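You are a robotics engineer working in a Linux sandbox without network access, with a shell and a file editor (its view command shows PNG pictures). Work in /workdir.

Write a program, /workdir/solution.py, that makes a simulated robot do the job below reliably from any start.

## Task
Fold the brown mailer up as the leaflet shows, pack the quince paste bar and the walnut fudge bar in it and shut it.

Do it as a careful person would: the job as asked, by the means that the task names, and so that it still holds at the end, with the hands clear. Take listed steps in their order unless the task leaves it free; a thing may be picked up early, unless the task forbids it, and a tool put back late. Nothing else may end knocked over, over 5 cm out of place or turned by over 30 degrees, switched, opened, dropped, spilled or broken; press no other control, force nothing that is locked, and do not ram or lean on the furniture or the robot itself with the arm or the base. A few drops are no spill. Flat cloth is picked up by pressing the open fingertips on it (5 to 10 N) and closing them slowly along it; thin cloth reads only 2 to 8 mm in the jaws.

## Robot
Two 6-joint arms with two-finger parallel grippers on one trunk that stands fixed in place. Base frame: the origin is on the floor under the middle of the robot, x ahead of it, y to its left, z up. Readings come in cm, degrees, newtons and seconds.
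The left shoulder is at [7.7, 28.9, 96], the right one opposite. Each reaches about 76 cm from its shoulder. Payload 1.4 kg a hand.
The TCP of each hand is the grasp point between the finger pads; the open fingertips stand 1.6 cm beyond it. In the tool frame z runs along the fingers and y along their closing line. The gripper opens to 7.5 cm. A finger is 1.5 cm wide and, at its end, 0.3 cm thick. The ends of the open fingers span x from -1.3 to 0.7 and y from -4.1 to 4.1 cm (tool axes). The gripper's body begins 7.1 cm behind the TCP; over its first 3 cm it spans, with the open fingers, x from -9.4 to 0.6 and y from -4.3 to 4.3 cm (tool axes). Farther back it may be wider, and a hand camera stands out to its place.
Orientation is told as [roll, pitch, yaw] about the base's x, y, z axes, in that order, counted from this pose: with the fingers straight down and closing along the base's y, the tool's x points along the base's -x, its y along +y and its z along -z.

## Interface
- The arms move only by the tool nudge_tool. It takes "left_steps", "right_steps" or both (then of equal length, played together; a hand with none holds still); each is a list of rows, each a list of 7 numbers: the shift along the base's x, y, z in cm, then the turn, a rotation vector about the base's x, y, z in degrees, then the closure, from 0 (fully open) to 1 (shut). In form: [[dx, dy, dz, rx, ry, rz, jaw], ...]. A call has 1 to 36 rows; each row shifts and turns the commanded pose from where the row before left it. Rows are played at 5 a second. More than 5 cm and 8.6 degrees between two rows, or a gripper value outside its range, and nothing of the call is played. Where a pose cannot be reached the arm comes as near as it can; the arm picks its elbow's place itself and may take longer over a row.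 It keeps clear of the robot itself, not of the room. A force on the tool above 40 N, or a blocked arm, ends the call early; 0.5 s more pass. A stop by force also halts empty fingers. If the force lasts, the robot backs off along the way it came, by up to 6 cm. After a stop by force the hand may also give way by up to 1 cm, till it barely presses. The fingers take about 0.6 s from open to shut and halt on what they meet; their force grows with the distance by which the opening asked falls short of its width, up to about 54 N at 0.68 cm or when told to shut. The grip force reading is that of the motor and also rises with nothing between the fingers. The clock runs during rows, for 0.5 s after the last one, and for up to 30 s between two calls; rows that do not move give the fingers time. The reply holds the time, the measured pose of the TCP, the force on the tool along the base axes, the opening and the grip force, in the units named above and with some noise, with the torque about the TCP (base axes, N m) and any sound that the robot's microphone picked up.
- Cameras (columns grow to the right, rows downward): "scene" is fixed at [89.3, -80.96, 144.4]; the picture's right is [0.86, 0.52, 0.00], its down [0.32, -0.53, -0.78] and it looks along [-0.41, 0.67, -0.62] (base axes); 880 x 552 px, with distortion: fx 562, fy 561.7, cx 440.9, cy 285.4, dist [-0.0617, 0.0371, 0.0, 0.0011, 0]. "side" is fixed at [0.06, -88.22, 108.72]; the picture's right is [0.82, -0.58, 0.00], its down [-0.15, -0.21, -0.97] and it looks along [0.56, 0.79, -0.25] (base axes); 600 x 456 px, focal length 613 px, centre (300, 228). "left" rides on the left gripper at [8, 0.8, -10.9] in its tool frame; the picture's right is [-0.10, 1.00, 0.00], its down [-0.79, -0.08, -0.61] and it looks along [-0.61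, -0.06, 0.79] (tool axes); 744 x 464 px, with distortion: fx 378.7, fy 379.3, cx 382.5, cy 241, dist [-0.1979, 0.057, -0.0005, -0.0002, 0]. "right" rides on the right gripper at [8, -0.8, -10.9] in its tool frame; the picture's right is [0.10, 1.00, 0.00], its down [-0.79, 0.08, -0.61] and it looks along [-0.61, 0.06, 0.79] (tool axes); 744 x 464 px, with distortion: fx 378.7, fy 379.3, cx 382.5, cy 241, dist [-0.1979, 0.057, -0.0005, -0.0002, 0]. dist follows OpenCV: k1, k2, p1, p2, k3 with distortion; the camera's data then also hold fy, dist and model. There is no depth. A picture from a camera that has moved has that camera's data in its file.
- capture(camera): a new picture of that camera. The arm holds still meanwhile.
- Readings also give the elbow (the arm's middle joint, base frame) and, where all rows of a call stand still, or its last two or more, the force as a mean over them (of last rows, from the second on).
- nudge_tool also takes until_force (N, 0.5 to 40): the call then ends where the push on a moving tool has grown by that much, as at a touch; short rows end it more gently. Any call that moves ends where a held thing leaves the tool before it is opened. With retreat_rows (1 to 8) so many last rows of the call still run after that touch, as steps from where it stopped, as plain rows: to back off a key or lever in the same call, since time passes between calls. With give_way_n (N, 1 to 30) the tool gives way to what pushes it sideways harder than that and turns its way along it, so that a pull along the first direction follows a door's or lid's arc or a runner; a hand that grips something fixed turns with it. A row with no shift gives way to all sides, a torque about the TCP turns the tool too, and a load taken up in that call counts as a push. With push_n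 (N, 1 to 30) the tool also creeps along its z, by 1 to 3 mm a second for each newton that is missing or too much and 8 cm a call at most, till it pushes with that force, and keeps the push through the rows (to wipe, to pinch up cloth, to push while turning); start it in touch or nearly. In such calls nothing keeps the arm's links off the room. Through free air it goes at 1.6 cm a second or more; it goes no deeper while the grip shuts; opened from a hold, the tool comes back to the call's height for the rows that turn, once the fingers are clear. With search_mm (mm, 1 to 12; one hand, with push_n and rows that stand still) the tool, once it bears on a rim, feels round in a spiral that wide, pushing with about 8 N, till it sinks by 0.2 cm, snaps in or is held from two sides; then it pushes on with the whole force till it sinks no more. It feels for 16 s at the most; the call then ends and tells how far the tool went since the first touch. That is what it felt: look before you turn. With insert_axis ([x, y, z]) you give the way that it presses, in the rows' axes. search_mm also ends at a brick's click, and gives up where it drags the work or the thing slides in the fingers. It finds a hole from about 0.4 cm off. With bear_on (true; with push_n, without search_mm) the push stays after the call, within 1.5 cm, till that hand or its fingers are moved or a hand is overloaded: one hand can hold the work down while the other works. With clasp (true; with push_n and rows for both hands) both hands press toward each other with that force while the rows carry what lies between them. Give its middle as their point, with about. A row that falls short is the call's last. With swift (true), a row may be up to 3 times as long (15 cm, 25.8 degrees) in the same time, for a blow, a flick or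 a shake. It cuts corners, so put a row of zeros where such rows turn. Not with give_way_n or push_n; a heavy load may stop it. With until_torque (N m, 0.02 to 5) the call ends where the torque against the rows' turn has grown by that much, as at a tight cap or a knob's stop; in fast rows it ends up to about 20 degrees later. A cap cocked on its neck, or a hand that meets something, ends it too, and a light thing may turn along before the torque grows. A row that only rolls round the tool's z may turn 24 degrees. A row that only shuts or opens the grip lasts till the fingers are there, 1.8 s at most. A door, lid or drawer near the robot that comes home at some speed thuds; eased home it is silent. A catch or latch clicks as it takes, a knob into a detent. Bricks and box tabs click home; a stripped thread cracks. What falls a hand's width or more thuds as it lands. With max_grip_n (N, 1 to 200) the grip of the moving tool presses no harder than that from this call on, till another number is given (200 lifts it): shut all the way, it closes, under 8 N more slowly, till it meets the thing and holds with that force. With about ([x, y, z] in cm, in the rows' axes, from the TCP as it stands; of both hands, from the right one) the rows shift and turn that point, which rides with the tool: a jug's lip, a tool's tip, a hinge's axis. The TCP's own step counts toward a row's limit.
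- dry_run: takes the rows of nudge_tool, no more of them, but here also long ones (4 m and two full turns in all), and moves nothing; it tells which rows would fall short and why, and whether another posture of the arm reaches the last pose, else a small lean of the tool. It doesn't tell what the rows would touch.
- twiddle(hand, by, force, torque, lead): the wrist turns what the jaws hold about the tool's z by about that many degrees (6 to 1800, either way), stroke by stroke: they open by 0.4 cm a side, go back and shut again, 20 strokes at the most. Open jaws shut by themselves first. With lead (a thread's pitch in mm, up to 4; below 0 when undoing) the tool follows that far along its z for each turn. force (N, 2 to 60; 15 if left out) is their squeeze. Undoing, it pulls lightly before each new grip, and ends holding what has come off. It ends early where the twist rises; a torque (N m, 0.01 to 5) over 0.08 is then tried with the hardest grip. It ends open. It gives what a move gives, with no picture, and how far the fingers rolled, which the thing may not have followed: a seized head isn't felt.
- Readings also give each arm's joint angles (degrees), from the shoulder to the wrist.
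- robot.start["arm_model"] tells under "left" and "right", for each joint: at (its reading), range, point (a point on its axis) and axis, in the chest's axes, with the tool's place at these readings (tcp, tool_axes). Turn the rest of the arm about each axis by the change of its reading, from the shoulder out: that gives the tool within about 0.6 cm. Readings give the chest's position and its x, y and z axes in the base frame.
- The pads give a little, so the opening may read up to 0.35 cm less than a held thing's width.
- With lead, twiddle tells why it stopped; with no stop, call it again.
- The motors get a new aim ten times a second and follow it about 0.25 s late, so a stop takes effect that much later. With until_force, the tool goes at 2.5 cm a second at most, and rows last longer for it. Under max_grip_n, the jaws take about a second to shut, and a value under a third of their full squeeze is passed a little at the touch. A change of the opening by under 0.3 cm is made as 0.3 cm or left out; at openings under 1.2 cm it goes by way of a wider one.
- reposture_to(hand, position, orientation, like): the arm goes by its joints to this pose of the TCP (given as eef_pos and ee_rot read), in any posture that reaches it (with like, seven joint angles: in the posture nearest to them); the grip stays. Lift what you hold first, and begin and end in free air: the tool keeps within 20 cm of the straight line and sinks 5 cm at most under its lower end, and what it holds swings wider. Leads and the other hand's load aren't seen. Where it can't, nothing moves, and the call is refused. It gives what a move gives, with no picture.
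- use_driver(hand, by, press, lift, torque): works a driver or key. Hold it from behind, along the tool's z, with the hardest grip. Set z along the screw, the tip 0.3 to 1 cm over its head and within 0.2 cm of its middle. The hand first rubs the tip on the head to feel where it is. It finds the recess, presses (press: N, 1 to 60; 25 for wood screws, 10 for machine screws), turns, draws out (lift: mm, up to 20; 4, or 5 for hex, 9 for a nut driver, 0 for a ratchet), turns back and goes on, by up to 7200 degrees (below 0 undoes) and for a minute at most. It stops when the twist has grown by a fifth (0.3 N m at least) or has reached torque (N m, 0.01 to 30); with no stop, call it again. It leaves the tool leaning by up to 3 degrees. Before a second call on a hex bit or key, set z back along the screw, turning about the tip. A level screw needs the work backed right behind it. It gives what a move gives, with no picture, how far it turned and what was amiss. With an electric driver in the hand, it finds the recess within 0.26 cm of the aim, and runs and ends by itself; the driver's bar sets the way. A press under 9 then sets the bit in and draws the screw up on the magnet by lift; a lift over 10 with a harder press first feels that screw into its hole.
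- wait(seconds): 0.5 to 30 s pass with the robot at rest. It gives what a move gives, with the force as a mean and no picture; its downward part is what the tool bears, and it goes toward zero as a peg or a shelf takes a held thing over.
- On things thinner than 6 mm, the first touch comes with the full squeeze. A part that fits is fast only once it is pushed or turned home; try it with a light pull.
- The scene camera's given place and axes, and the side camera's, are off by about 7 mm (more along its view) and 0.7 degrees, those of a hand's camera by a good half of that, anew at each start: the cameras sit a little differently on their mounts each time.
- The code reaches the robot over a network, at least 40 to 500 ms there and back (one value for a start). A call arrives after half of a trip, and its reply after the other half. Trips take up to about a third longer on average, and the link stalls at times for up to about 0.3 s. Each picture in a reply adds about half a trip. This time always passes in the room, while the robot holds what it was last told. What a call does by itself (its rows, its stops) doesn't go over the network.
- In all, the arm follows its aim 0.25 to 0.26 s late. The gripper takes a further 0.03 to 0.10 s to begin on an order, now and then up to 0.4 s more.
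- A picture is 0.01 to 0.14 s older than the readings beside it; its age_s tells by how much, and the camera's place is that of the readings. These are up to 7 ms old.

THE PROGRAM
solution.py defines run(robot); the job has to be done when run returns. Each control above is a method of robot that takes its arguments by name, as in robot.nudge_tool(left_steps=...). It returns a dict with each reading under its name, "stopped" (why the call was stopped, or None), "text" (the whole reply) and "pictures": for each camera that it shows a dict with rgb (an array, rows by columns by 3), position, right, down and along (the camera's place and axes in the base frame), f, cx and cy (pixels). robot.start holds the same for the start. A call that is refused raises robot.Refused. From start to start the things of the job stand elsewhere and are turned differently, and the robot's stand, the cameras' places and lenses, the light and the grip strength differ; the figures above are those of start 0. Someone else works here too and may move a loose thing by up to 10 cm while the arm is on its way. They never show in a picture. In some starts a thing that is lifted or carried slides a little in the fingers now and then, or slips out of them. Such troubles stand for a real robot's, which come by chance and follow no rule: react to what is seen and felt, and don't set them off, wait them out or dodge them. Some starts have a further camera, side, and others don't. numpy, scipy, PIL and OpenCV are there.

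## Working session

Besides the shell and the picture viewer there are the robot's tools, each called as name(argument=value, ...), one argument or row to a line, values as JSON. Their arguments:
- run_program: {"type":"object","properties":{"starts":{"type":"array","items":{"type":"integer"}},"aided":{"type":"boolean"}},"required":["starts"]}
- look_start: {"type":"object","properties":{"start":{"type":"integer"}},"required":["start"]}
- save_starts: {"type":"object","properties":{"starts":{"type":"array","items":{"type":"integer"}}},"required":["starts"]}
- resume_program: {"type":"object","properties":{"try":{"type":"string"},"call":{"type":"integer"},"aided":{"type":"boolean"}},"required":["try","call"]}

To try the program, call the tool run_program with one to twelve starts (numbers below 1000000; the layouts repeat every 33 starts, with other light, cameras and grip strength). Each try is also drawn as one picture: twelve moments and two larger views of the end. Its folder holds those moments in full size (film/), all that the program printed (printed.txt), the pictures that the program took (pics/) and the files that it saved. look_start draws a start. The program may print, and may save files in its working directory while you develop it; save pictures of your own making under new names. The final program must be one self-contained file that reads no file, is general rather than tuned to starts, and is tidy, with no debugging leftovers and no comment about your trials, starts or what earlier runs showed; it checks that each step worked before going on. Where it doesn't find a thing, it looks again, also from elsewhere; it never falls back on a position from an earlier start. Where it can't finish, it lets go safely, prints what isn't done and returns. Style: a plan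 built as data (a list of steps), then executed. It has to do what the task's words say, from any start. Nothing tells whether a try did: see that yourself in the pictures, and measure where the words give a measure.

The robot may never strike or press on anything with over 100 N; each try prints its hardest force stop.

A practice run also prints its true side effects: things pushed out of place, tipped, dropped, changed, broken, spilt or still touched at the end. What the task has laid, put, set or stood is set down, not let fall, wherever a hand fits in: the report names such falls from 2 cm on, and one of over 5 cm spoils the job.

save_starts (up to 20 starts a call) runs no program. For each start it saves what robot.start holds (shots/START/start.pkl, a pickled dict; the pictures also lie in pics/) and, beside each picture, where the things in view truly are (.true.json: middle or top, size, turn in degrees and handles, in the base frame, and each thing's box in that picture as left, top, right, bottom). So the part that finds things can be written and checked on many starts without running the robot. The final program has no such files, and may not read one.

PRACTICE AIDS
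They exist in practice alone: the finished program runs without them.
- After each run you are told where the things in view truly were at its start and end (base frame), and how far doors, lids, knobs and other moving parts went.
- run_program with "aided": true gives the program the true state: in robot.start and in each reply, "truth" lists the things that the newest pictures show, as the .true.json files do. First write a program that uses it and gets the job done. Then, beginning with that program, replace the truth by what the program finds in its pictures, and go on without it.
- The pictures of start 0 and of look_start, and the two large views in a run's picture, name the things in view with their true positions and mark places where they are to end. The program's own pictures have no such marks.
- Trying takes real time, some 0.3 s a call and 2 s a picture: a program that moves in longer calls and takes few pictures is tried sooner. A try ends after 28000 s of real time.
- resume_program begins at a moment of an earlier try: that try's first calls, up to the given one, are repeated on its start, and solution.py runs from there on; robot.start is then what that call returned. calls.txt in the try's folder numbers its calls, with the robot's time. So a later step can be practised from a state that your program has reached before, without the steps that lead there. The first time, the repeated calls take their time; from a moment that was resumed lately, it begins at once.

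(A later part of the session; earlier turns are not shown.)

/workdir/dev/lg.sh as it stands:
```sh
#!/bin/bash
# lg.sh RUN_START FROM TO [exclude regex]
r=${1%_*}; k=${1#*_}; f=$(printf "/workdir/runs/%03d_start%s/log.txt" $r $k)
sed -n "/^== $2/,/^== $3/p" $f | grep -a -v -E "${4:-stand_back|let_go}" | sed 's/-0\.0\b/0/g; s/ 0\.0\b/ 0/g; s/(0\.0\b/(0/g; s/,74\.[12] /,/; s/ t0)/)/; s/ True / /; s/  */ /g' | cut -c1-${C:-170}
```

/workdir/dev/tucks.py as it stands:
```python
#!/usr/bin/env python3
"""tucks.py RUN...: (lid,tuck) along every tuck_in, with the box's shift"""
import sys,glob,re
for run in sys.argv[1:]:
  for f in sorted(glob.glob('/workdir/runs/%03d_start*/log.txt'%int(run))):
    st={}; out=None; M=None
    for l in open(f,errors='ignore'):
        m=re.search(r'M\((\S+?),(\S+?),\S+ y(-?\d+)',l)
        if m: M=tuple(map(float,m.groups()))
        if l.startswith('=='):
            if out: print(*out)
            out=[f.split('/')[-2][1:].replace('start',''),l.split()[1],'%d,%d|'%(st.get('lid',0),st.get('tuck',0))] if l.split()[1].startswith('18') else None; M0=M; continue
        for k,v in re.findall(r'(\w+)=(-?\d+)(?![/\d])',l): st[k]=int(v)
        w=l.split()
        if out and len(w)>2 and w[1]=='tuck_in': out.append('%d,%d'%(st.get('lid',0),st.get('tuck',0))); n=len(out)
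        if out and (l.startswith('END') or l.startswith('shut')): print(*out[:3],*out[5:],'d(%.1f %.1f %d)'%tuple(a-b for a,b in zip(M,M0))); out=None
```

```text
truly, at the start (base frame, cm): brown mailer middle [40.8, 0.0, 74.1], turned -73.0 degrees; quince paste bar middle [38.3, 33.8, 74.9], turned 62.0 degrees; brown mailer inside top [41.2, 0.1, 74.3], turned -73.0 degrees; walnut fudge bar middle [66.5, -21.2, 74.8], turned -69.0 degrees; brown mailer left front ear middle [29.2, 8.4, 74.1], turned to -0.0 degrees (shut 90.0, open 0.0); neck gasket middle [37.6, -66.0, 74.3], turned -90.0 degrees; brown mailer left wall top middle [36.1, 15.1, 74.1], turned to 0.0 degrees (shut 90.0, open 0.0); brown mailer left outer wall middle [37.1, 11.8, 74.1], turned to -0.0 degrees (shut 90.0, open 0.0); brown mailer left inner wall middle [35.1, 18.2, 74.1], turned to 0.0 degrees (shut 90.0, open 0.0); brown mailer left back ear middle [45.5, 13.5, 74.1], turned to 0.0 degrees (shut 90.0, open 0.0); riser tube middle [57.6, -66.0, 83.6], turned -90.0 degrees; brown mailer front wall middle [32.5, -2.6, 74.1], turned to 0.0 degrees (shut 90.0, open 0.0); level sleeve middle [57.6, -60.0, 77.5], turned -90.0 degrees; neck collar middle [37.6, -75.0, 74.4], turned -90.0 degrees; brown mailer back wall middle [49.1, 2.6, 74.1], turned to -0.0 degrees (shut 90.0, open 0.0); draining block middle [57.6, -66.0, 75.9], turned -90.0 degrees
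truly, at the end (base frame, cm): brown mailer middle [40.9, 0.0, 74.1], turned -97.0 degrees; quince paste bar middle [41.2, 0.3, 75.2], turned -97.0 degrees; brown mailer inside top [41.3, 0.0, 74.3], turned -97.0 degrees; walnut fudge bar middle [40.6, -0.3, 77.0], turned 86.0 degrees; brown mailer right wall top middle [39.8, -8.9, 80.2], turned to 93.5 degrees (shut 90.0, open 0.0); brown mailer left wall top middle [42.0, 9.0, 80.2], turned to 93.7 degrees (shut 90.0, open 0.0); brown mailer right front ear middle [36.6, -8.5, 77.1], turned to 89.5 degrees (shut 90.0, open 0.0); brown mailer right outer wall middle [39.8, -9.2, 77.2], turned to 89.6 degrees (shut 90.0, open 0.0); brown mailer right lid wing middle [40.0, -8.1, 77.8], turned to 89.0 degrees (shut 90.0, open 0.0); brown mailer left front ear middle [38.8, 9.4, 77.1], turned to 89.5 degrees (shut 90.0, open 0.0); brown mailer right inner wall middle [39.8, -8.5, 77.2], turned to 85.9 degrees (shut 90.0, open 0.0); brown mailer left outer wall middle [42.0, 9.3, 77.2], turned to 89.6 degrees (shut 90.0, open 0.0); brown mailer right back ear middle [42.9, -9.3, 77.0], turned to 89.5 degrees (shut 90.0, open 0.0); brown mailer left lid wing middle [42.0, 8.2, 77.8], turned to 89.0 degrees (shut 90.0, open 0.0); brown mailer left inner wall middle [42.0, 8.6, 77.2], turned to 85.6 degrees (shut 90.0, open 0.0); brown mailer left back ear middle [45.1, 8.6, 77.0], turned to 89.5 degrees (shut 90.0, open 0.0)
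truly, parts that move: brown mailer left front ear turns from 90 (shut) to 0 (open) degrees: -0 at the start, -12.9 to 157.4 on the way, 89.5 at the end; brown mailer left wall top turns from 90 (shut) to 0 (open) degrees: 0 at the start, 0 to 99.4 on the way, 93.7 at the end; brown mailer left outer wall turns from 90 (shut) to 0 (open) degrees: -0 at the start, -0.1 to 90.4 on the way, 89.6 at the end; brown mailer left inner wall turns from 90 (shut) to 0 (open) degrees: 0 at the start, 0 to 100.7 on the way, 85.6 at the end; brown mailer left back ear turns from 90 (shut) to 0 (open) degrees: 0 at the start, -32.6 to 149.3 on the way, 89.5 at the end; brown mailer front wall turns from 90 (shut) to 0 (open) degrees: 0 at the start, 0 to 142.6 on the way, 89.3 at the end; brown mailer back wall turns from 90 (shut) to 0 (open) degrees: -0 at the start, -0.1 to 149.4 on the way, 90.9 at the end; brown mailer right front ear turns from 90 (shut) to 0 (open) degrees: -0 at the start, -12.9 to 153.4 on the way, 89.5 at the end
clear the walnut fudge bar out of the way: the walnut fudge bar had to be drawn nearer first
The mailer is folded, packed and shut.
END 18.1 call 537 t1118 cpu33 pics 114 M(40.9,0.0,74.1 y-97 t0) err(0.1 0.2 0.1) Ltop=90/94 Lin=90/86 Rtop=90/94 Rin=90/86
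tries 2.2 3.2 7.2

start 144: the program ran to its end; ended at 1270 s after 565 calls; force stops 0; side effects: none; picture: runs/084_start144/film.png
truly, at the start (base frame, cm): brown mailer middle [36.8, -8.7, 74.1], turned -91.0 degrees; quince paste bar middle [33.8, 21.9, 74.9], turned -22.0 degrees; brown mailer inside top [37.2, -8.7, 74.3], turned -91.0 degrees; walnut fudge bar middle [46.0, -36.2, 74.8], turned 45.0 degrees; brown mailer left front ear middle [28.6, 3.0, 74.1], turned to -0.0 degrees (shut 90.0, open 0.0); brown mailer left outer wall middle [37.1, 3.7, 74.1], turned to -0.0 degrees (shut 90.0, open 0.0); brown mailer left wall top middle [37.2, 7.1, 74.1], turned to 0.0 degrees (shut 90.0, open 0.0); brown mailer left inner wall middle [37.3, 10.4, 74.1], turned to 0.0 degrees (shut 90.0, open 0.0); brown mailer front wall middle [28.2, -8.5, 74.1], turned to 0.0 degrees (shut 90.0, open 0.0); brown mailer left back ear middle [45.7, 2.5, 74.1], turned to 0.0 degrees (shut 90.0, open 0.0); brown mailer back wall middle [45.5, -8.9, 74.1], turned to -0.0 degrees (shut 90.0, open 0.0); brown mailer right front ear middle [28.0, -20.0, 74.1], turned to -0.0 degrees (shut 90.0, open 0.0); brown mailer right outer wall middle [36.5, -21.1, 74.1], turned to -0.0 degrees (shut 90.0, open 0.0); brown mailer left lid wing middle [54.4, 1.3, 74.1], turned to 0.0 degrees (shut 90.0, open 0.0); brown mailer lid middle [54.1, -9.2, 74.1], turned to -0.0 degrees (shut 90.0, open 0.0); brown mailer right wall top middle [36.4, -24.5, 74.1], turned to 0.0 degrees (shut 90.0, open 0.0)
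truly, at the end (base frame, cm): brown mailer middle [40.0, -0.1, 74.1], turned -83.0 degrees; quince paste bar middle [40.3, 0.4, 75.2], turned -85.0 degrees; brown mailer inside top [40.4, 0.0, 74.3], turned -83.0 degrees; walnut fudge bar middle [39.6, -0.1, 77.0], turned 96.0 degrees; brown mailer left wall top middle [38.9, 8.9, 80.2], turned to 92.9 degrees (shut 90.0, open 0.0); brown mailer right wall top middle [41.1, -9.0, 80.2], turned to 93.0 degrees (shut 90.0, open 0.0); brown mailer left front ear middle [35.8, 8.5, 77.1], turned to 89.5 degrees (shut 90.0, open 0.0); brown mailer right front ear middle [38.0, -9.4, 77.1], turned to 89.5 degrees (shut 90.0, open 0.0); brown mailer left outer wall middle [38.9, 9.2, 77.2], turned to 89.6 degrees (shut 90.0, open 0.0); brown mailer left lid wing middle [39.1, 8.1, 77.8], turned to 89.6 degrees (shut 90.0, open 0.0); brown mailer left inner wall middle [39.0, 8.5, 77.2], turned to 86.4 degrees (shut 90.0, open 0.0); brown mailer right outer wall middle [41.2, -9.3, 77.2], turned to 89.6 degrees (shut 90.0, open 0.0); brown mailer right lid wing middle [41.1, -8.2, 77.8], turned to 89.0 degrees (shut 90.0, open 0.0); brown mailer right inner wall middle [41.1, -8.6, 77.2], turned to 86.3 degrees (shut 90.0, open 0.0); brown mailer left back ear middle [42.0, 9.3, 77.0], turned to 89.5 degrees (shut 90.0, open 0.0); brown mailer right back ear middle [44.2, -8.6, 77.0], turned to 89.5 degrees (shut 90.0, open 0.0)
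truly, parts that move: brown mailer left front ear turns from 90 (shut) to 0 (open) degrees: -0 at the start, -27.9 to 150.9 on the way, 89.5 at the end; brown mailer left outer wall turns from 90 (shut) to 0 (open) degrees: -0 at the start, -0.2 to 90.4 on the way, 89.6 at the end; brown mailer left wall top turns from 90 (shut) to 0 (open) degrees: 0 at the start, 0 to 99.2 on the way, 92.9 at the end; brown mailer left inner wall turns from 90 (shut) to 0 (open) degrees: 0 at the start, 0 to 106.8 on the way, 86.4 at the end; brown mailer front wall turns from 90 (shut) to 0 (open) degrees: 0 at the start, 0 to 148.6 on the way, 89.3 at the end; brown mailer left back ear turns from 90 (shut) to 0 (open) degrees: 0 at the start, -23.6 to 150.1 on the way, 89.5 at the end; brown mailer back wall turns from 90 (shut) to 0 (open) degrees: -0 at the start, -0 to 146.4 on the way, 90.9 at the end; brown mailer right front ear turns from 90 (shut) to 0 (open) degrees: -0 at the start, -27.9 to 153.7 on the way, 89.5 at the end
lay the blank crosswise: the left hand has strayed from its way
lay the blank crosswise: the left hand has strayed from its way
The mailer is folded, packed and shut.
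END 18.1 call 565 t1268 cpu35 pics 126 M(40.0,-0.1,74.1 y-83 t0) err(0.4 -0.1 0.0) Ltop=89/93 Lin=90/86 Rtop=89/93 Rin=90/86
tries 3.2 3.3 3.4 7.2

start 146: the program ran to its end; ended at 1064 s after 551 calls; force stops 0; side effects: none; picture: runs/084_start146/film.png
truly, at the start (base frame, cm): brown mailer middle [53.7, 5.7, 74.1], turned 48.0 degrees; quince paste bar middle [46.3, 34.5, 74.9], turned -165.0 degrees; brown mailer inside top [53.4, 6.0, 74.3], turned 48.0 degrees; walnut fudge bar middle [45.4, -30.0, 74.8], turned 74.0 degrees; brown mailer left lid wing middle [33.9, 9.6, 74.1], turned to 0.0 degrees (shut 90.0, open 0.0); brown mailer left inner wall middle [40.9, -8.4, 74.1], turned to 0.0 degrees (shut 90.0, open 0.0); brown mailer left wall top middle [43.1, -6.0, 74.1], turned to 0.0 degrees (shut 90.0, open 0.0); brown mailer tuck flap middle [34.9, 22.8, 74.1], turned to -0.0 degrees (shut 90.0, open 0.0); brown mailer lid middle [40.9, 17.3, 74.1], turned to -0.0 degrees (shut 90.0, open 0.0); brown mailer left back ear middle [39.6, 3.0, 74.1], turned to 0.0 degrees (shut 90.0, open 0.0); brown mailer left outer wall middle [45.4, -3.5, 74.1], turned to -0.0 degrees (shut 90.0, open 0.0); brown mailer back wall middle [47.2, 11.6, 74.1], turned to -0.0 degrees (shut 90.0, open 0.0); brown mailer left front ear middle [52.4, -8.5, 74.1], turned to -0.0 degrees (shut 90.0, open 0.0); brown mailer right lid wing middle [47.9, 25.1, 74.1], turned to 0.0 degrees (shut 90.0, open 0.0); brown mailer right back ear middle [55.1, 20.0, 74.1], turned to 0.0 degrees (shut 90.0, open 0.0); brown mailer front wall middle [60.1, -0.1, 74.1], turned to 0.0 degrees (shut 90.0, open 0.0)
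truly, at the end (base frame, cm): brown mailer middle [40.6, -0.5, 74.1], turned -97.0 degrees; quince paste bar middle [40.9, -0.2, 75.2], turned 84.0 degrees; brown mailer inside top [41.0, -0.6, 74.3], turned -97.0 degrees; walnut fudge bar middle [40.2, -0.8, 77.0], turned 85.0 degrees; brown mailer right wall top middle [39.5, -9.5, 80.2], turned to 93.1 degrees (shut 90.0, open 0.0); brown mailer left wall top middle [41.7, 8.4, 80.2], turned to 92.9 degrees (shut 90.0, open 0.0); brown mailer right front ear middle [36.4, -9.1, 77.1], turned to 89.5 degrees (shut 90.0, open 0.0); brown mailer right outer wall middle [39.5, -9.8, 77.2], turned to 89.6 degrees (shut 90.0, open 0.0); brown mailer left front ear middle [38.5, 8.8, 77.1], turned to 89.5 degrees (shut 90.0, open 0.0); brown mailer right lid wing middle [39.7, -8.7, 77.8], turned to 89.0 degrees (shut 90.0, open 0.0); brown mailer right inner wall middle [39.6, -9.1, 77.2], turned to 86.2 degrees (shut 90.0, open 0.0); brown mailer left outer wall middle [41.7, 8.8, 77.2], turned to 89.6 degrees (shut 90.0, open 0.0); brown mailer left lid wing middle [41.7, 7.6, 77.8], turned to 89.3 degrees (shut 90.0, open 0.0); brown mailer right back ear middle [42.6, -9.8, 77.0], turned to 89.5 degrees (shut 90.0, open 0.0); brown mailer left inner wall middle [41.6, 8.1, 77.2], turned to 86.4 degrees (shut 90.0, open 0.0); brown mailer left back ear middle [44.7, 8.1, 77.0], turned to 89.5 degrees (shut 90.0, open 0.0)
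truly, parts that move: brown mailer left lid wing turns from 90 (shut) to 0 (open) degrees: 0 at the start, 0 to 151.9 on the way, 89.3 at the end; brown mailer left inner wall turns from 90 (shut) to 0 (open) degrees: 0 at the start, -0.1 to 107.2 on the way, 86.4 at the end; brown mailer left wall top turns from 90 (shut) to 0 (open) degrees: 0 at the start, 0 to 99.6 on the way, 92.9 at the end; brown mailer tuck flap turns from 90 (shut) to 0 (open) degrees: -0 at the start, -0 to 110.8 on the way, 88.1 at the end; brown mailer lid turns from 90 (shut) to 0 (open) degrees: -0 at the start, -21.8 to 91.5 on the way, 91.5 at the end; brown mailer left back ear turns from 90 (shut) to 0 (open) degrees: 0 at the start, -36.5 to 155.2 on the way, 89.5 at the end; brown mailer left outer wall turns from 90 (shut) to 0 (open) degrees: -0 at the start, -0.2 to 90.4 on the way, 89.6 at the end; brown mailer back wall turns from 90 (shut) to 0 (open) degrees: -0 at the start, -0 to 150.5 on the way, 90.9 at the end
lay the blank crosswise: the left hand has strayed from its way
The mailer is folded, packed and shut.
END 18.1 call 551 t1063 cpu33 pics 117 M(40.6,-0.5,74.1 y-97 t0) err(-0.1 0.3 0.2) Ltop=90/93 Lin=90/86 Rtop=89/93 Rin=90/86
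tries 3.2 7.2

start 147: the program ran to its end; ended at 1098 s after 546 calls; force stops 0; side effects: none; picture: runs/084_start147/film.png
truly, at the start (base frame, cm): brown mailer middle [35.8, -0.2, 74.1], turned -100.0 degrees; quince paste bar middle [37.5, 28.1, 74.9], turned 172.0 degrees; brown mailer inside top [36.2, -0.3, 74.3], turned -100.0 degrees; walnut fudge bar middle [40.2, -38.2, 74.8], turned 62.0 degrees; brown mailer left front ear middle [29.5, 12.6, 74.1], turned to -0.0 degrees (shut 90.0, open 0.0); brown mailer right outer wall middle [33.6, -12.4, 74.1], turned to -0.0 degrees (shut 90.0, open 0.0); brown mailer right wall top middle [32.9, -15.8, 74.1], turned to 0.0 degrees (shut 90.0, open 0.0); brown mailer right front ear middle [25.3, -10.0, 74.1], turned to -0.0 degrees (shut 90.0, open 0.0); brown mailer right inner wall middle [32.3, -19.0, 74.1], turned to 0.0 degrees (shut 90.0, open 0.0); brown mailer left outer wall middle [38.1, 12.0, 74.1], turned to -0.0 degrees (shut 90.0, open 0.0); brown mailer left wall top middle [38.7, 15.3, 74.1], turned to 0.0 degrees (shut 90.0, open 0.0); brown mailer left inner wall middle [39.3, 18.6, 74.1], turned to 0.0 degrees (shut 90.0, open 0.0); brown mailer right back ear middle [42.1, -13.1, 74.1], turned to 0.0 degrees (shut 90.0, open 0.0); brown mailer front wall middle [27.3, 1.3, 74.1], turned to 0.0 degrees (shut 90.0, open 0.0); brown mailer left back ear middle [46.3, 9.5, 74.1], turned to 0.0 degrees (shut 90.0, open 0.0); brown mailer back wall middle [44.4, -1.8, 74.1], turned to -0.0 degrees (shut 90.0, open 0.0)
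truly, at the end (base frame, cm): brown mailer middle [39.3, 0.8, 74.1], turned -84.0 degrees; quince paste bar middle [39.5, 1.1, 75.2], turned 93.0 degrees; brown mailer inside top [39.7, 0.8, 74.3], turned -84.0 degrees; walnut fudge bar middle [39.0, 0.3, 77.0], turned 95.0 degrees; brown mailer left wall top middle [38.4, 9.7, 80.2], turned to 93.1 degrees (shut 90.0, open 0.0); brown mailer right wall top middle [40.3, -8.2, 80.2], turned to 92.8 degrees (shut 90.0, open 0.0); brown mailer left front ear middle [35.2, 9.4, 77.1], turned to 89.5 degrees (shut 90.0, open 0.0); brown mailer right front ear middle [37.1, -8.5, 77.1], turned to 89.5 degrees (shut 90.0, open 0.0); brown mailer left outer wall middle [38.3, 10.1, 77.2], turned to 89.6 degrees (shut 90.0, open 0.0); brown mailer left lid wing middle [38.5, 9.0, 77.8], turned to 89.0 degrees (shut 90.0, open 0.0); brown mailer left inner wall middle [38.4, 9.4, 77.2], turned to 86.3 degrees (shut 90.0, open 0.0); brown mailer right outer wall middle [40.3, -8.5, 77.2], turned to 89.6 degrees (shut 90.0, open 0.0); brown mailer right lid wing middle [40.3, -7.4, 77.8], turned to 89.0 degrees (shut 90.0, open 0.0); brown mailer right inner wall middle [40.3, -7.8, 77.2], turned to 86.5 degrees (shut 90.0, open 0.0); brown mailer left back ear middle [41.4, 10.1, 77.0], turned to 89.5 degrees (shut 90.0, open 0.0); brown mailer right back ear middle [43.4, -7.8, 77.0], turned to 89.5 degrees (shut 90.0, open 0.0)
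truly, parts that move: brown mailer left front ear turns from 90 (shut) to 0 (open) degrees: -0 at the start, -14.6 to 156.3 on the way, 89.5 at the end; brown mailer right outer wall turns from 90 (shut) to 0 (open) degrees: -0 at the start, -0 to 90.4 on the way, 89.6 at the end; brown mailer right wall top turns from 90 (shut) to 0 (open) degrees: 0 at the start, 0 to 97.4 on the way, 92.8 at the end; brown mailer right front ear turns from 90 (shut) to 0 (open) degrees: -0 at the start, -14.6 to 154.5 on the way, 89.5 at the end; brown mailer right inner wall turns from 90 (shut) to 0 (open) degrees: 0 at the start, 0 to 110.1 on the way, 86.5 at the end; brown mailer left outer wall turns from 90 (shut) to 0 (open) degrees: -0 at the start, -0.1 to 90.4 on the way, 89.6 at the end; brown mailer left wall top turns from 90 (shut) to 0 (open) degrees: 0 at the start, -1.3 to 99.4 on the way, 93.1 at the end; brown mailer left inner wall turns from 90 (shut) to 0 (open) degrees: 0 at the start, -0.1 to 105.3 on the way, 86.3 at the end
The mailer is folded, packed and shut.
END 18.1 call 546 t1097 cpu34 pics 114 M(39.3,0.8,74.1 y-84 t0) err(0.4 -0.2 -0.1) Ltop=90/93 Lin=90/86 Rtop=89/93
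tries 5.2 5.3 7.2

start 151: the program ran to its end; ended at 1129 s after 589 calls; force stops 0; side effects: none; picture: runs/084_start151/film.png
truly, at the start (base frame, cm): brown mailer middle [47.5, -9.0, 74.1], turned -59.0 degrees; quince paste bar middle [59.9, 19.4, 74.9], turned -102.0 degrees; brown mailer inside top [47.9, -8.7, 74.3], turned -59.0 degrees; walnut fudge bar middle [52.1, -47.0, 74.8], turned 1.0 degrees; neck gasket middle [42.6, -76.0, 74.3], turned -90.0 degrees; neck collar middle [42.6, -85.0, 74.4], turned -90.0 degrees; riser tube middle [62.6, -76.0, 83.6], turned -90.0 degrees; level sleeve middle [62.6, -70.0, 77.5], turned -90.0 degrees; brown mailer left inner wall middle [37.6, 7.4, 74.1], turned to 0.0 degrees (shut 90.0, open 0.0); brown mailer left wall top middle [39.3, 4.5, 74.1], turned to 0.0 degrees (shut 90.0, open 0.0); brown mailer right front ear middle [46.2, -23.2, 74.1], turned to -0.0 degrees (shut 90.0, open 0.0); draining block middle [62.6, -76.0, 75.9], turned -90.0 degrees
truly, at the end (base frame, cm): brown mailer middle [38.2, 0.4, 74.1], turned -84.0 degrees; quince paste bar middle [38.5, 0.6, 75.2], turned -86.0 degrees; brown mailer inside top [38.6, 0.4, 74.3], turned -84.0 degrees; walnut fudge bar middle [37.9, 0.3, 77.0], turned 96.0 degrees; brown mailer left wall top middle [37.2, 9.3, 80.2], turned to 93.5 degrees (shut 90.0, open 0.0); brown mailer right wall top middle [39.2, -8.6, 80.2], turned to 92.8 degrees (shut 90.0, open 0.0); brown mailer left front ear middle [34.1, 9.0, 77.1], turned to 89.5 degrees (shut 90.0, open 0.0); brown mailer right front ear middle [36.0, -8.9, 77.1], turned to 89.5 degrees (shut 90.0, open 0.0); brown mailer left outer wall middle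 [37.2, 9.7, 77.2], turned to 89.6 degrees (shut 90.0, open 0.0); brown mailer left lid wing middle [37.4, 8.6, 77.8], turned to 89.2 degrees (shut 90.0, open 0.0); brown mailer left inner wall middle [37.3, 9.0, 77.2], turned to 85.8 degrees (shut 90.0, open 0.0); brown mailer right outer wall middle [39.3, -8.9, 77.2], turned to 89.6 degrees (shut 90.0, open 0.0); brown mailer right lid wing middle [39.2, -7.8, 77.8], turned to 89.0 degrees (shut 90.0, open 0.0); brown mailer right inner wall middle [39.2, -8.2, 77.2], turned to 86.5 degrees (shut 90.0, open 0.0); brown mailer left back ear middle [40.3, 9.7, 77.0], turned to 89.5 degrees (shut 90.0, open 0.0); brown mailer right back ear middle [42.3, -8.2, 77.0], turned to 89.5 degrees (shut 90.0, open 0.0)
truly, parts that move: brown mailer left inner wall turns from 90 (shut) to 0 (open) degrees: 0 at the start, 0 to 106.6 on the way, 85.8 at the end; brown mailer left wall top turns from 90 (shut) to 0 (open) degrees: 0 at the start, -0.1 to 99.5 on the way, 93.5 at the end; brown mailer right front ear turns from 90 (shut) to 0 (open) degrees: -0 at the start, -19.6 to 155.3 on the way, 89.5 at the end; brown mailer front wall turns from 90 (shut) to 0 (open) degrees: 0 at the start, 0 to 145.1 on the way, 89.2 at the end; brown mailer left front ear turns from 90 (shut) to 0 (open) degrees: -0 at the start, -19.6 to 156.9 on the way, 89.5 at the end; brown mailer right outer wall turns from 90 (shut) to 0 (open) degrees: -0 at the start, -0 to 90.6 on the way, 89.6 at the end; brown mailer right wall top turns from 90 (shut) to 0 (open) degrees: 0 at the start, 0 to 98.2 on the way, 92.8 at the end; brown mailer right inner wall turns from 90 (shut) to 0 (open) degrees: 0 at the start, -0.1 to 112.6 on the way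, 86.5 at the end
clear the quince paste bar out of the way: the quince paste bar had to be drawn nearer first
lay the blank crosswise: the right hand has strayed from its way
lay the blank crosswise: the right hand has strayed from its way
The mailer is folded, packed and shut.
END 18.1 call 589 t1128 cpu37 pics 133 M(38.2,0.4,74.1 y-84 t0) err(0.9 0.4 0.8) Ltop=90/94 Lin=90/86 Rtop=89/93
tries 1.2 3.2 3.3 3.4 7.2

start 160: the program ran to its end; ended at 1116 s after 570 calls; force stops 0; side effects: none; picture: runs/084_start160/film.png
truly, at the start (base frame, cm): brown mailer middle [32.5, 0.9, 74.1], turned -91.0 degrees; quince paste bar middle [41.3, 28.5, 74.9], turned -173.0 degrees; brown mailer inside top [32.9, 0.9, 74.3], turned -91.0 degrees; walnut fudge bar middle [27.5, -36.7, 74.8], turned -40.0 degrees; brown mailer left outer wall middle [32.8, 13.3, 74.1], turned to -0.0 degrees (shut 90.0, open 0.0); brown mailer left wall top middle [32.9, 16.7, 74.1], turned to 0.0 degrees (shut 90.0, open 0.0); brown mailer left front ear middle [24.2, 12.6, 74.1], turned to -0.0 degrees (shut 90.0, open 0.0); brown mailer left back ear middle [41.3, 12.3, 74.1], turned to 0.0 degrees (shut 90.0, open 0.0); brown mailer front wall middle [23.9, 1.1, 74.1], turned to 0.0 degrees (shut 90.0, open 0.0); brown mailer left inner wall middle [32.9, 20.1, 74.1], turned to 0.0 degrees (shut 90.0, open 0.0); brown mailer right wall top middle [32.2, -14.8, 74.1], turned to 0.0 degrees (shut 90.0, open 0.0); brown mailer right outer wall middle [32.3, -11.5, 74.1], turned to -0.0 degrees (shut 90.0, open 0.0); brown mailer right inner wall middle [32.1, -18.2, 74.1], turned to 0.0 degrees (shut 90.0, open 0.0); brown mailer back wall middle [41.3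, 0.8, 74.1], turned to -0.0 degrees (shut 90.0, open 0.0); brown mailer right front ear middle [23.7, -10.4, 74.1], turned to -0.0 degrees (shut 90.0, open 0.0); brown mailer right back ear middle [40.9, -10.7, 74.1], turned to 0.0 degrees (shut 90.0, open 0.0)
truly, at the end (base frame, cm): brown mailer middle [42.9, -1.1, 74.1], turned -109.0 degrees; quince paste bar middle [43.3, -1.1, 75.2], turned 73.0 degrees; brown mailer inside top [43.3, -1.2, 74.3], turned -109.0 degrees; walnut fudge bar middle [42.5, -1.7, 77.0], turned 75.0 degrees; brown mailer right lid wing middle [39.9, -8.8, 81.6], turned to 88.7 degrees (shut 90.0, open 0.0); brown mailer right wall top middle [40.0, -9.6, 80.2], turned to 92.8 degrees (shut 90.0, open 0.0); brown mailer tuck flap middle [37.4, 0.8, 85.4], turned to 60.6 degrees (shut 90.0, open 0.0); brown mailer right outer wall middle [39.9, -10.0, 77.2], turned to 89.6 degrees (shut 90.0, open 0.0); brown mailer right front ear middle [37.1, -8.6, 77.0], turned to 89.5 degrees (shut 90.0, open 0.0); brown mailer left lid wing middle [45.3, 6.8, 81.6], turned to 88.1 degrees (shut 90.0, open 0.0); brown mailer right inner wall middle [40.1, -9.3, 77.2], turned to 86.6 degrees (shut 90.0, open 0.0); brown mailer right back ear middle [42.9, -10.6, 77.0], turned to 89.5 degrees (shut 90.0, open 0.0); brown mailer left wall top middle [45.9, 7.4, 80.2], turned to 92.9 degrees (shut 90.0, open 0.0); brown mailer left front ear middle [42.9, 8.4, 77.0], turned to 89.5 degrees (shut 90.0, open 0.0); brown mailer lid middle [43.9, -1.4, 83.4], turned to 53.8 degrees (shut 90.0, open 0.0); brown mailer left outer wall middle [46.0, 7.7, 77.2], turned to 89.6 degrees (shut 90.0, open 0.0)
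truly, parts that move: brown mailer left outer wall turns from 90 (shut) to 0 (open) degrees: -0 at the start, -0.2 to 90.4 on the way, 89.6 at the end; brown mailer left wall top turns from 90 (shut) to 0 (open) degrees: 0 at the start, 0 to 99.4 on the way, 92.9 at the end; brown mailer left front ear turns from 90 (shut) to 0 (open) degrees: -0 at the start, -19.7 to 155.3 on the way, 89.5 at the end; brown mailer left back ear turns from 90 (shut) to 0 (open) degrees: 0 at the start, -48.5 to 148.8 on the way, 89.5 at the end; brown mailer front wall turns from 90 (shut) to 0 (open) degrees: 0 at the start, 0 to 145.3 on the way, 91 at the end; brown mailer left inner wall turns from 90 (shut) to 0 (open) degrees: 0 at the start, 0 to 105.9 on the way, 86.4 at the end; brown mailer right wall top turns from 90 (shut) to 0 (open) degrees: 0 at the start, -1.3 to 98.4 on the way, 92.8 at the end; brown mailer right outer wall turns from 90 (shut) to 0 (open) degrees: -0 at the start, -0 to 90.5 on the way, 89.6 at the end
Not done: shut the lid
END 18.3 call 570 t1116 cpu36 pics 123 M(42.9,-1.1,74.1 y-109 t0) err(0.4 -0.0 0.3) fwall=87/91 Ltop=90/93 Lin=90/86 Rtop=89/93
tries 3.2 7.2 18.2 18.3

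start 163: the program ran to its end; ended at 1188 s after 499 calls; force stops 0; side effects: none; picture: runs/084_start163/film.png
truly, at the start (base frame, cm): brown mailer middle [47.2, -16.6, 74.1], turned 15.0 degrees; quince paste bar middle [63.0, 20.1, 74.9], turned 48.0 degrees; brown mailer inside top [47.1, -16.3, 74.3], turned 15.0 degrees; walnut fudge bar middle [40.5, -32.8, 74.8], turned -169.0 degrees; brown mailer left outer wall middle [35.2, -19.8, 74.1], turned to -0.0 degrees (shut 90.0, open 0.0); brown mailer left front ear middle [38.2, -27.9, 74.1], turned to -0.0 degrees (shut 90.0, open 0.0); brown mailer left wall top middle [31.9, -20.7, 74.1], turned to -0.0 degrees (shut 90.0, open 0.0); brown mailer left inner wall middle [28.7, -21.5, 74.1], turned to -0.0 degrees (shut 90.0, open 0.0); brown mailer left back ear middle [33.9, -11.3, 74.1], turned to 0.0 degrees (shut 90.0, open 0.0); brown mailer front wall middle [49.4, -25.0, 74.1], turned to 0.0 degrees (shut 90.0, open 0.0); brown mailer back wall middle [44.9, -8.2, 74.1], turned to -0.0 degrees (shut 90.0, open 0.0); brown mailer left lid wing middle [32.6, -2.6, 74.1], turned to 0.0 degrees (shut 90.0, open 0.0); brown mailer right front ear middle [60.5, -22.0, 74.1], turned to -0.0 degrees (shut 90.0, open 0.0); brown mailer lid middle [42.7, 0.0, 74.1], turned to -0.0 degrees (shut 90.0, open 0.0); brown mailer right outer wall middle [59.1, -13.5, 74.1], turned to -0.0 degrees (shut 90.0, open 0.0); brown mailer right back ear middle [56.1, -5.4, 74.1], turned to 0.0 degrees (shut 90.0, open 0.0)
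truly, at the end (base frame, cm): brown mailer middle [41.6, 0.7, 74.1], turned -84.0 degrees; quince paste bar middle [41.9, 1.2, 75.2], turned -86.0 degrees; brown mailer inside top [42.0, 0.8, 74.3], turned -84.0 degrees; walnut fudge bar middle [41.7, 0.9, 77.0], turned -86.0 degrees; brown mailer left wall top middle [40.6, 9.7, 80.2], turned to 93.3 degrees (shut 90.0, open 0.0); brown mailer right wall top middle [42.6, -8.2, 80.2], turned to 92.9 degrees (shut 90.0, open 0.0); brown mailer left front ear middle [37.4, 9.3, 77.1], turned to 89.5 degrees (shut 90.0, open 0.0); brown mailer right front ear middle [39.4, -8.6, 77.1], turned to 89.5 degrees (shut 90.0, open 0.0); brown mailer left outer wall middle [40.6, 10.0, 77.2], turned to 89.6 degrees (shut 90.0, open 0.0); brown mailer left lid wing middle [40.8, 8.9, 77.8], turned to 89.0 degrees (shut 90.0, open 0.0); brown mailer left inner wall middle [40.6, 9.3, 77.2], turned to 86.0 degrees (shut 90.0, open 0.0); brown mailer right outer wall middle [42.6, -8.6, 77.2], turned to 89.6 degrees (shut 90.0, open 0.0); brown mailer right lid wing middle [42.6, -7.4, 77.8], turned to 90.1 degrees (shut 90.0, open 0.0); brown mailer right inner wall middle [42.5, -7.9, 77.2], turned to 86.4 degrees (shut 90.0, open 0.0); brown mailer left back ear middle [43.7, 10.0, 77.0], turned to 89.5 degrees (shut 90.0, open 0.0); brown mailer right back ear middle [45.7, -7.9, 77.0], turned to 89.5 degrees (shut 90.0, open 0.0)
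truly, parts that move: brown mailer left outer wall turns from 90 (shut) to 0 (open) degrees: -0 at the start, -0.3 to 90.4 on the way, 89.6 at the end; brown mailer left front ear turns from 90 (shut) to 0 (open) degrees: -0 at the start, -25.1 to 153.6 on the way, 89.5 at the end; brown mailer left wall top turns from 90 (shut) to 0 (open) degrees: -0 at the start, -1.5 to 99.3 on the way, 93.3 at the end; brown mailer left inner wall turns from 90 (shut) to 0 (open) degrees: -0 at the start, -0 to 109.2 on the way, 86 at the end; brown mailer left back ear turns from 90 (shut) to 0 (open) degrees: 0 at the start, -34.8 to 151.3 on the way, 89.5 at the end; brown mailer front wall turns from 90 (shut) to 0 (open) degrees: 0 at the start, 0 to 147.1 on the way, 89.3 at the end; brown mailer back wall turns from 90 (shut) to 0 (open) degrees: -0 at the start, -0 to 150 on the way, 90.9 at the end; brown mailer left lid wing turns from 90 (shut) to 0 (open) degrees: 0 at the start, -1.5 to 150.5 on the way, 89 at the end
The mailer is folded, packed and shut.
END 18.1 call 499 t1186 cpu31 pics 105 M(41.6,0.7,74.1 y-84 t0) err(-0.6 -0.1 0.4) tuck=85/88 Ltop=89/93 Lin=90/86 Rtop=89/93 Rin=90/86
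tries 7.2
```

```bash
cd /workdir && C=170 dev/lg.sh 84_160 16.1 99; python3 dev/tucks.py 84
```

```text
== 16.1 fold the tuck flap call 465 t888 M(40.3,-0.4,y-91) err(0.4 0 0.2) Ltop=90/93 Lin=90/86 Rtop=89/93
 466 pinch_tuck r(13.8 5.9 23.2) 
 467 pinch_tuck r(0.3 6.4 18.5) 
 468 pinch_tuck r(0.3 6.4 18.4)w0.25 g23 
 469 crease_tuck r(0.2 6.8 17.6)e(0.2 0.2 0.4)F(-0 -1 8)w0.25 g22 lid=-12 tuck=94
 471 crease_tuck r(0.2 5.6 17.9)w0.25 g23 lid=-6 tuck=75
 472 release_tuck r(0.4 4.4 18.1)e(0.4 0.4 -0.1) tuck=54 M(40.2,-0.3,y-92)
 473 release_tuck r(19.5 -4.2 21.3) 
 look#32 477 slr 708/709 err(0.4 -0.1 0.6) Ltop=90/93 Lin=90/86 Rtop=89/93 | 
== 17.1 tip the lid forward call 477 t918 M(40.2,-0.3,y-92) err(0.4 -0.1 0.6) Ltop=90/93 Lin=90/86 Rtop=89/93
 478 pinch_tuck r(14.0 2.4 21.2)e(0.4 0.1 -0.4) 
 479 pinch_tuck r(0.3 5.8 17.8)e(0.3 0.2 -0.4) 
 480 pinch_tuck r(0.2 6.0 18.0)w0.23 g23 tuck=52
 481 crease_lid r(0.2 2.1 17.8)F(1 0 5)w0.25 g23 lid=10 tuck=50 M(39.9,-0.3,y-91)
 482 crease_lid r(0.2 0 17.1)w0.25 g22 lid=20 tuck=47
 483 crease_lid r(0.1 -1.3 16.5)F(2 0 5)w0.25 g22 lid=27 tuck=45
 484 crease_lid r(0.1 -2.4 15.8)F(1 -0 5)w0.25 g22 lid=34 tuck=41
 486 crease_lid r(0.3 -0.4 16.8)e(0.3 0.5 0.3)w0.23 g23 lid=22 tuck=48 M(39.6,-0.2,y-92)
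 487 release_tuck r(0.3 1.2 17.3) lid=15 tuck=50
 488 release_tuck r(19.5 -7.8 19.6) 
 look#33 492 slr 905/907 err(0.4 0 0.2) Ltop=90/93 Lin=90/86 Rtop=89/93 | 
== 18.1 shut the lid call 492 t952 M(39.6,-0.2,y-92) err(0.4 0 0.2) Ltop=90/93 Lin=90/86 Rtop=89/93
 493 back_box r(12.8 8.6 6.5) 
 494 back_box r(-1.4 8.8 4.5)e(0.1 0.5 -0.1) 
 495 back_box r(-1.2 6.7 4.0)e(0.3 0.4 -0.6) 
 look#34 498 slr 327/334 err(0.4 0 0.5) Ltop=90/93 Lin=90/86 Rtop=89/93 | 
 499 tuck_in l(-1.2 -0.8 23.0) 
 500 tuck_in l(0.1 0.1 19.2) 
 501 tuck_in l(0.2 -2.3 17.1) r(-1.0 7.2 4.0) lid=25 tuck=55
 502 tuck_in l(0.2 -4.2 15.0) r(-1.1 6.7 3.5)e(0.1 -0.1 -0.5) lid=36 tuck=62
 503 tuck_in l(0.2 -5.5 13.0) r(-1.1 6.6 3.8) lid=46 tuck=68
 504 tuck_in l(0.1 -5.6 12.1) r(-1.3 6.5 4.1) lid=49 tuck=74
 quince paste bar [40.9 -0.2 75.2] y83 t0
 walnut fudge bar [40.2 -0.8 77. ] y84 t0
 505 tuck_in l(-0.3 -4.7 10.6)e(-0.3 0.4 -0.2) r(-1.3 6.6 4.4) lid=56 tuck=84 M(40.3,-0.2,y-97)
 506 tuck_in l(-0.3 -4.0 10.0)e(-0.3 0.6 0)F(-0 -4 3) r(-1.2 6.8 4.4) tuck=96 M(40.6,-0.3,y-98)
 507 tuck_in l(-0.2 -3.8 9.7)e(-0.2 0.6 0) r(-1.3 6.8 4.3) lid=58 tuck=100
 508 tuck_in l(-0.2 -3.8 9.6)e(-0.2 0.8 0.9) r(-1.3 6.8 4.2) 
 509 tuck_in l(0.2 -4.2 8.8)e(0.2 0.8 1.2) r(-1.3 6.8 4.1) lid=60
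 510 tuck_in l(0.5 -4.1 8.6)e(0.5 1.1 2.0)F(-3 -4 7) r(-1.2 6.8 3.9) fwall=91 tuck=105
 511 tuck_in l(0.7 -4.1 8.5)e(0.7 1.0 2.0) r(-1.2 6.8 3.9) 
 512 tuck_in l(0.1 -2.2 9.2) r(-1.1 8.1 4.2) fwall=89 lid=74 tuck=68
 513 tuck_in l(-0.1 -2.7 7.3)e(-0.1 0 1.1)F(-3 -5 18) fwall=91 lid=86 tuck=52 Lwing=89
 514 ease_off l(-0.2 -2.6 15.3) r(4.5 10.4 9.5) lid=53 tuck=60
 look#35 518 slr 842/843 err(0.4 -0.1 0.4) fwall=87/91 Ltop=90/93 Lin=90/86 Rtop=89/93 | 
== 18.2 shut the lid call 518 t1007 M(40.7,-0.3,y-98) err(0.4 -0.1 0.4) fwall=87/91 Ltop=90/93 Lin=90/86 Rtop=89/93
 519 back_box r(12.6 8.7 6.4) 
 520 back_box r(-1.4 8.6 4.6) 
 521 back_box r(-1.3 6.7 4.2)e(0.2 0.4 -0.4) 
 look#36 524 slr 327/328 err(0.4 0 -0.2) fwall=87/91 Ltop=90/93 Lin=90/86 Rtop=89/93 | 
 525 tuck_in l(-1.1 -7.8 16.1) 
 526 tuck_in l(-0.2 -7.1 12.1)e(-0.2 -0.4 -0.5) 
 527 tuck_in l(0 -2.7 16.9) r(-1.2 7.2 4.1) 
 528 tuck_in l(0.1 -4.7 14.4) r(-1.3 6.8 3.8) 
 529 tuck_in l(-0.1 -5.5 12.6) r(-1.2 6.6 3.8) 
 530 tuck_in l(-0.1 -5.4 11.9) r(-1.4 6.7 4.3) lid=56
 quince paste bar [41.7 -0.3 75.2] y78 t0
 walnut fudge bar [40.9 -0.9 77. ] y79 t0
 531 tuck_in l(-0.4 -4.6 10.9)e(-0.4 0.5 0.2) r(-1.3 6.6 4.4) lid=62 tuck=70 M(41.2,-0.3,y-103)
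 532 tuck_in l(-0.4 -4.2 10.2)e(-0.4 0.4 0.2) r(-1.3 6.7 4.4) lid=64 tuck=81
 533 tuck_in l(-0.3 -4.1 9.8)e(-0.3 0.4 0.1) r(-1.3 6.9 4.3) lid=66 tuck=86 M(41.6,-0.5,y-104)
 534 tuck_in l(-0.2 -4.3 9.0)e(-0.2 0.4 0.4) r(-1.3 6.9 4.3) lid=70
 535 tuck_in l(-0.1 -4.6 8.1)e(-0.1 0.4 0.6) r(-1.3 6.9 4.2) lid=75
 536 tuck_in l(1.8 -4.9 7.5)e(1.8 0.3 1.1) r(-1.3 6.9 4.2) 
 537 tuck_in l(0.6 -4.9 6.7)e(0.6 0.3 0.2) r(-1.4 7.0 4.1) lid=76
 538 tuck_in l(-0.1 -2.5 8.6) r(-1.2 8.1 4.1) tuck=61
 539 tuck_in l(-0.2 -2.7 7.3)e(-0.2 0 1.2)F(-2 -8 20) lid=86 tuck=50
 540 ease_off l(-0.2 -2.6 15.3) r(4.4 10.4 9.1)e(0.2 0.3 -0.6) lid=54 tuck=60
 look#37 544 slr 790/790 err(0.4 -0.1 0.5) fwall=87/91 Ltop=90/93 Lin=90/86 Rtop=89/93 | 
== 18.3 shut the lid call 544 t1061 M(41.8,-0.5,y-105) err(0.4 -0.1 0.5) fwall=87/91 Ltop=90/93 Lin=90/86 Rtop=89/93
 545 back_box r(12.6 8.8 6.5)e(0.1 0.5 -0.1) 
 546 back_box r(-1.3 8.6 4.6) 
 547 back_box r(-1.4 6.6 4.1)e(0.1 0.3 -0.5) 
 look#38 550 slr 315/311 err(0.3 0 0.5) fwall=86/91 Ltop=90/93 Lin=90/86 Rtop=89/93 | 
 551 tuck_in l(-0.9 -7.7 16.0) 
 552 tuck_in l(0.1 -6.8 12.3) 
 553 tuck_in l(0 -2.8 16.8) r(-1.3 7.2 3.9)e(0 0.5 -0.2) 
 554 tuck_in l(0.1 -4.6 14.4) r(-1.1 6.5 3.7) 
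 555 tuck_in l(0 -5.5 12.6) r(-1.1 6.4 3.9) M(41.6,-0.5,y-106)
 556 tuck_in l(-0.1 -5.4 11.8) r(-1.4 6.3 4.4)e(-0.1 -0.3 0.4) lid=57
 quince paste bar [42.6 -0.6 75.2] y74 t0
 walnut fudge bar [41.8 -1.2 77. ] y76 t0
 557 tuck_in l(-0.3 -4.8 11.0)e(-0.3 0.3 0.3) r(-1.4 6.4 4.3) lid=61 tuck=70 M(42.2,-0.6,y-108)
 558 tuck_in l(-0.3 -4.3 10.2)e(-0.3 0.4 0.2) r(-1.4 6.7 4.2) lid=64 tuck=85 M(42.5,-0.7,y-109)
 559 tuck_in l(-0.4 -4.1 9.9)e(-0.4 0.4 0.3) r(-1.4 6.9 4.1) tuck=90
 560 tuck_in l(-0.2 -4.4 8.9) r(-1.3 6.9 4.1)F(-0 5 2) lid=71
 561 tuck_in l(-0.2 -4.7 8.1)e(-0.2 0.3 0.6) r(-1.3 6.8 4.1)F(-1 7 1) lid=74 tuck=88
 562 tuck_in l(-0.1 -5.0 7.1)e(-0.1 0.2 0.7)F(-3 -6 6) r(-1.2 6.8 4.0)F(-0 6 -0) lid=79 tuck=83
 563 tuck_in l(0 -5.1 6.8)F(-3 -6 6) r(-1.2 6.8 4.0)F(-0 6 0) 
 564 tuck_in l(0 -2.8 8.3)e(0 -0.5 -0.6) r(-1.1 8.0 3.9) tuck=61
 565 tuck_in l(0 -2.5 7.2)e(0 0.2 1.1)F(-2 -6 17) lid=86 tuck=52 M(42.9,-1.1,y-109)
 566 ease_off l(-0.1 -2.4 15.0) r(4.6 10.1 8.8)e(0.2 0.2 -0.7) lid=54 tuck=61
 look#39 570 slr 779/795 err(0.4 0 0.3) fwall=87/91 Ltop=90/93 Lin=90/86 Rtop=89/93 | 
Not done: shut the lid
END 18.3 call 570 t1116 cpu36 pics 123 M(42.9,-1.1,y-109) err(0.4 0 0.3) fwall=87/91 Ltop=90/93 Lin=90/86 Rtop=89/93
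tries 3.2 7.2 18.2 18.3
84_114 18.1 11,51| 23,56 35,64 47,66 50,74 56,85 56,113 54,120 51,120 54,120 67,109 67,104 71,104 91,88 d(0.0 0.0 -4)
84_135 18.1 14,52| 24,58 36,63 46,70 52,74 57,84 57,105 57,112 55,115 58,115 70,103 70,103 73,103 92,88 d(0.4 0.1 6)
84_137 18.1 15,51| 27,56 39,60 50,60 52,70 57,90 57,102 57,108 58,108 60,108 70,104 70,104 77,100 92,88 d(0.4 0.1 6)
84_138 18.1 12,51| 25,56 36,60 47,65 52,72 55,85 55,107 53,115 49,123 54,121 69,104 69,104 71,104 92,88 d(-0.1 0.1 6)
84_140 18.1 11,51| 24,60 36,63 47,65 51,74 54,89 54,108 54,115 56,115 60,115 67,110 72,102 77,100 92,88 d(0.1 0.0 5)
84_142 18.1 14,51| 25,56 36,62 48,66 51,74 57,84 57,101 57,108 60,108 60,108 69,104 69,104 75,101 91,88 d(0.5 -0.3 -6)
84_144 18.1 14,51| 25,55 36,61 47,65 50,72 57,82 57,103 57,110 59,112 59,112 68,110 71,103 75,101 92,88 d(0.1 -0.1 6)
84_146 18.1 12,51| 24,56 37,62 49,65 52,72 57,89 57,104 57,111 60,111 67,106 72,102 72,102 76,101 92,88 d(0.5 -0.1 -7)
84_147 18.1 13,51| 26,56 38,58 50,62 52,67 57,83 56,104 56,110 56,120 57,120 70,103 70,103 77,100 92,88 d(0.3 0.1 5)
84_151 18.1 13,51| 25,54 36,59 47,61 50,67 56,83 56,100 56,105 59,109 59,109 67,106 69,105 73,102 91,88 d(0.5 0.1 5)
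84_160 18.1 15,50| 15,50 15,50 25,55 36,62 46,68 49,74 56,84 56,96 58,100 58,100 60,100 60,105 60,105 74,68 86,52
84_160 18.2 53,60| 53,60 53,60 53,60 53,60 53,60 56,60 62,70 64,81 66,86 70,86 75,86 75,86 76,86 76,61 86,50
84_160 18.3 54,60| 54,60 54,60 54,60 57,60 61,70 64,85 64,90 71,90 74,88 79,83 79,83 79,61 86,52 d(1.1 -0.6 -4)
84_163 18.1 14,51| 25,57 37,61 48,65 52,72 57,84 57,101 57,108 60,110 60,110 67,106 70,103 76,101 92,88 d(0.6 0.1 6)
```

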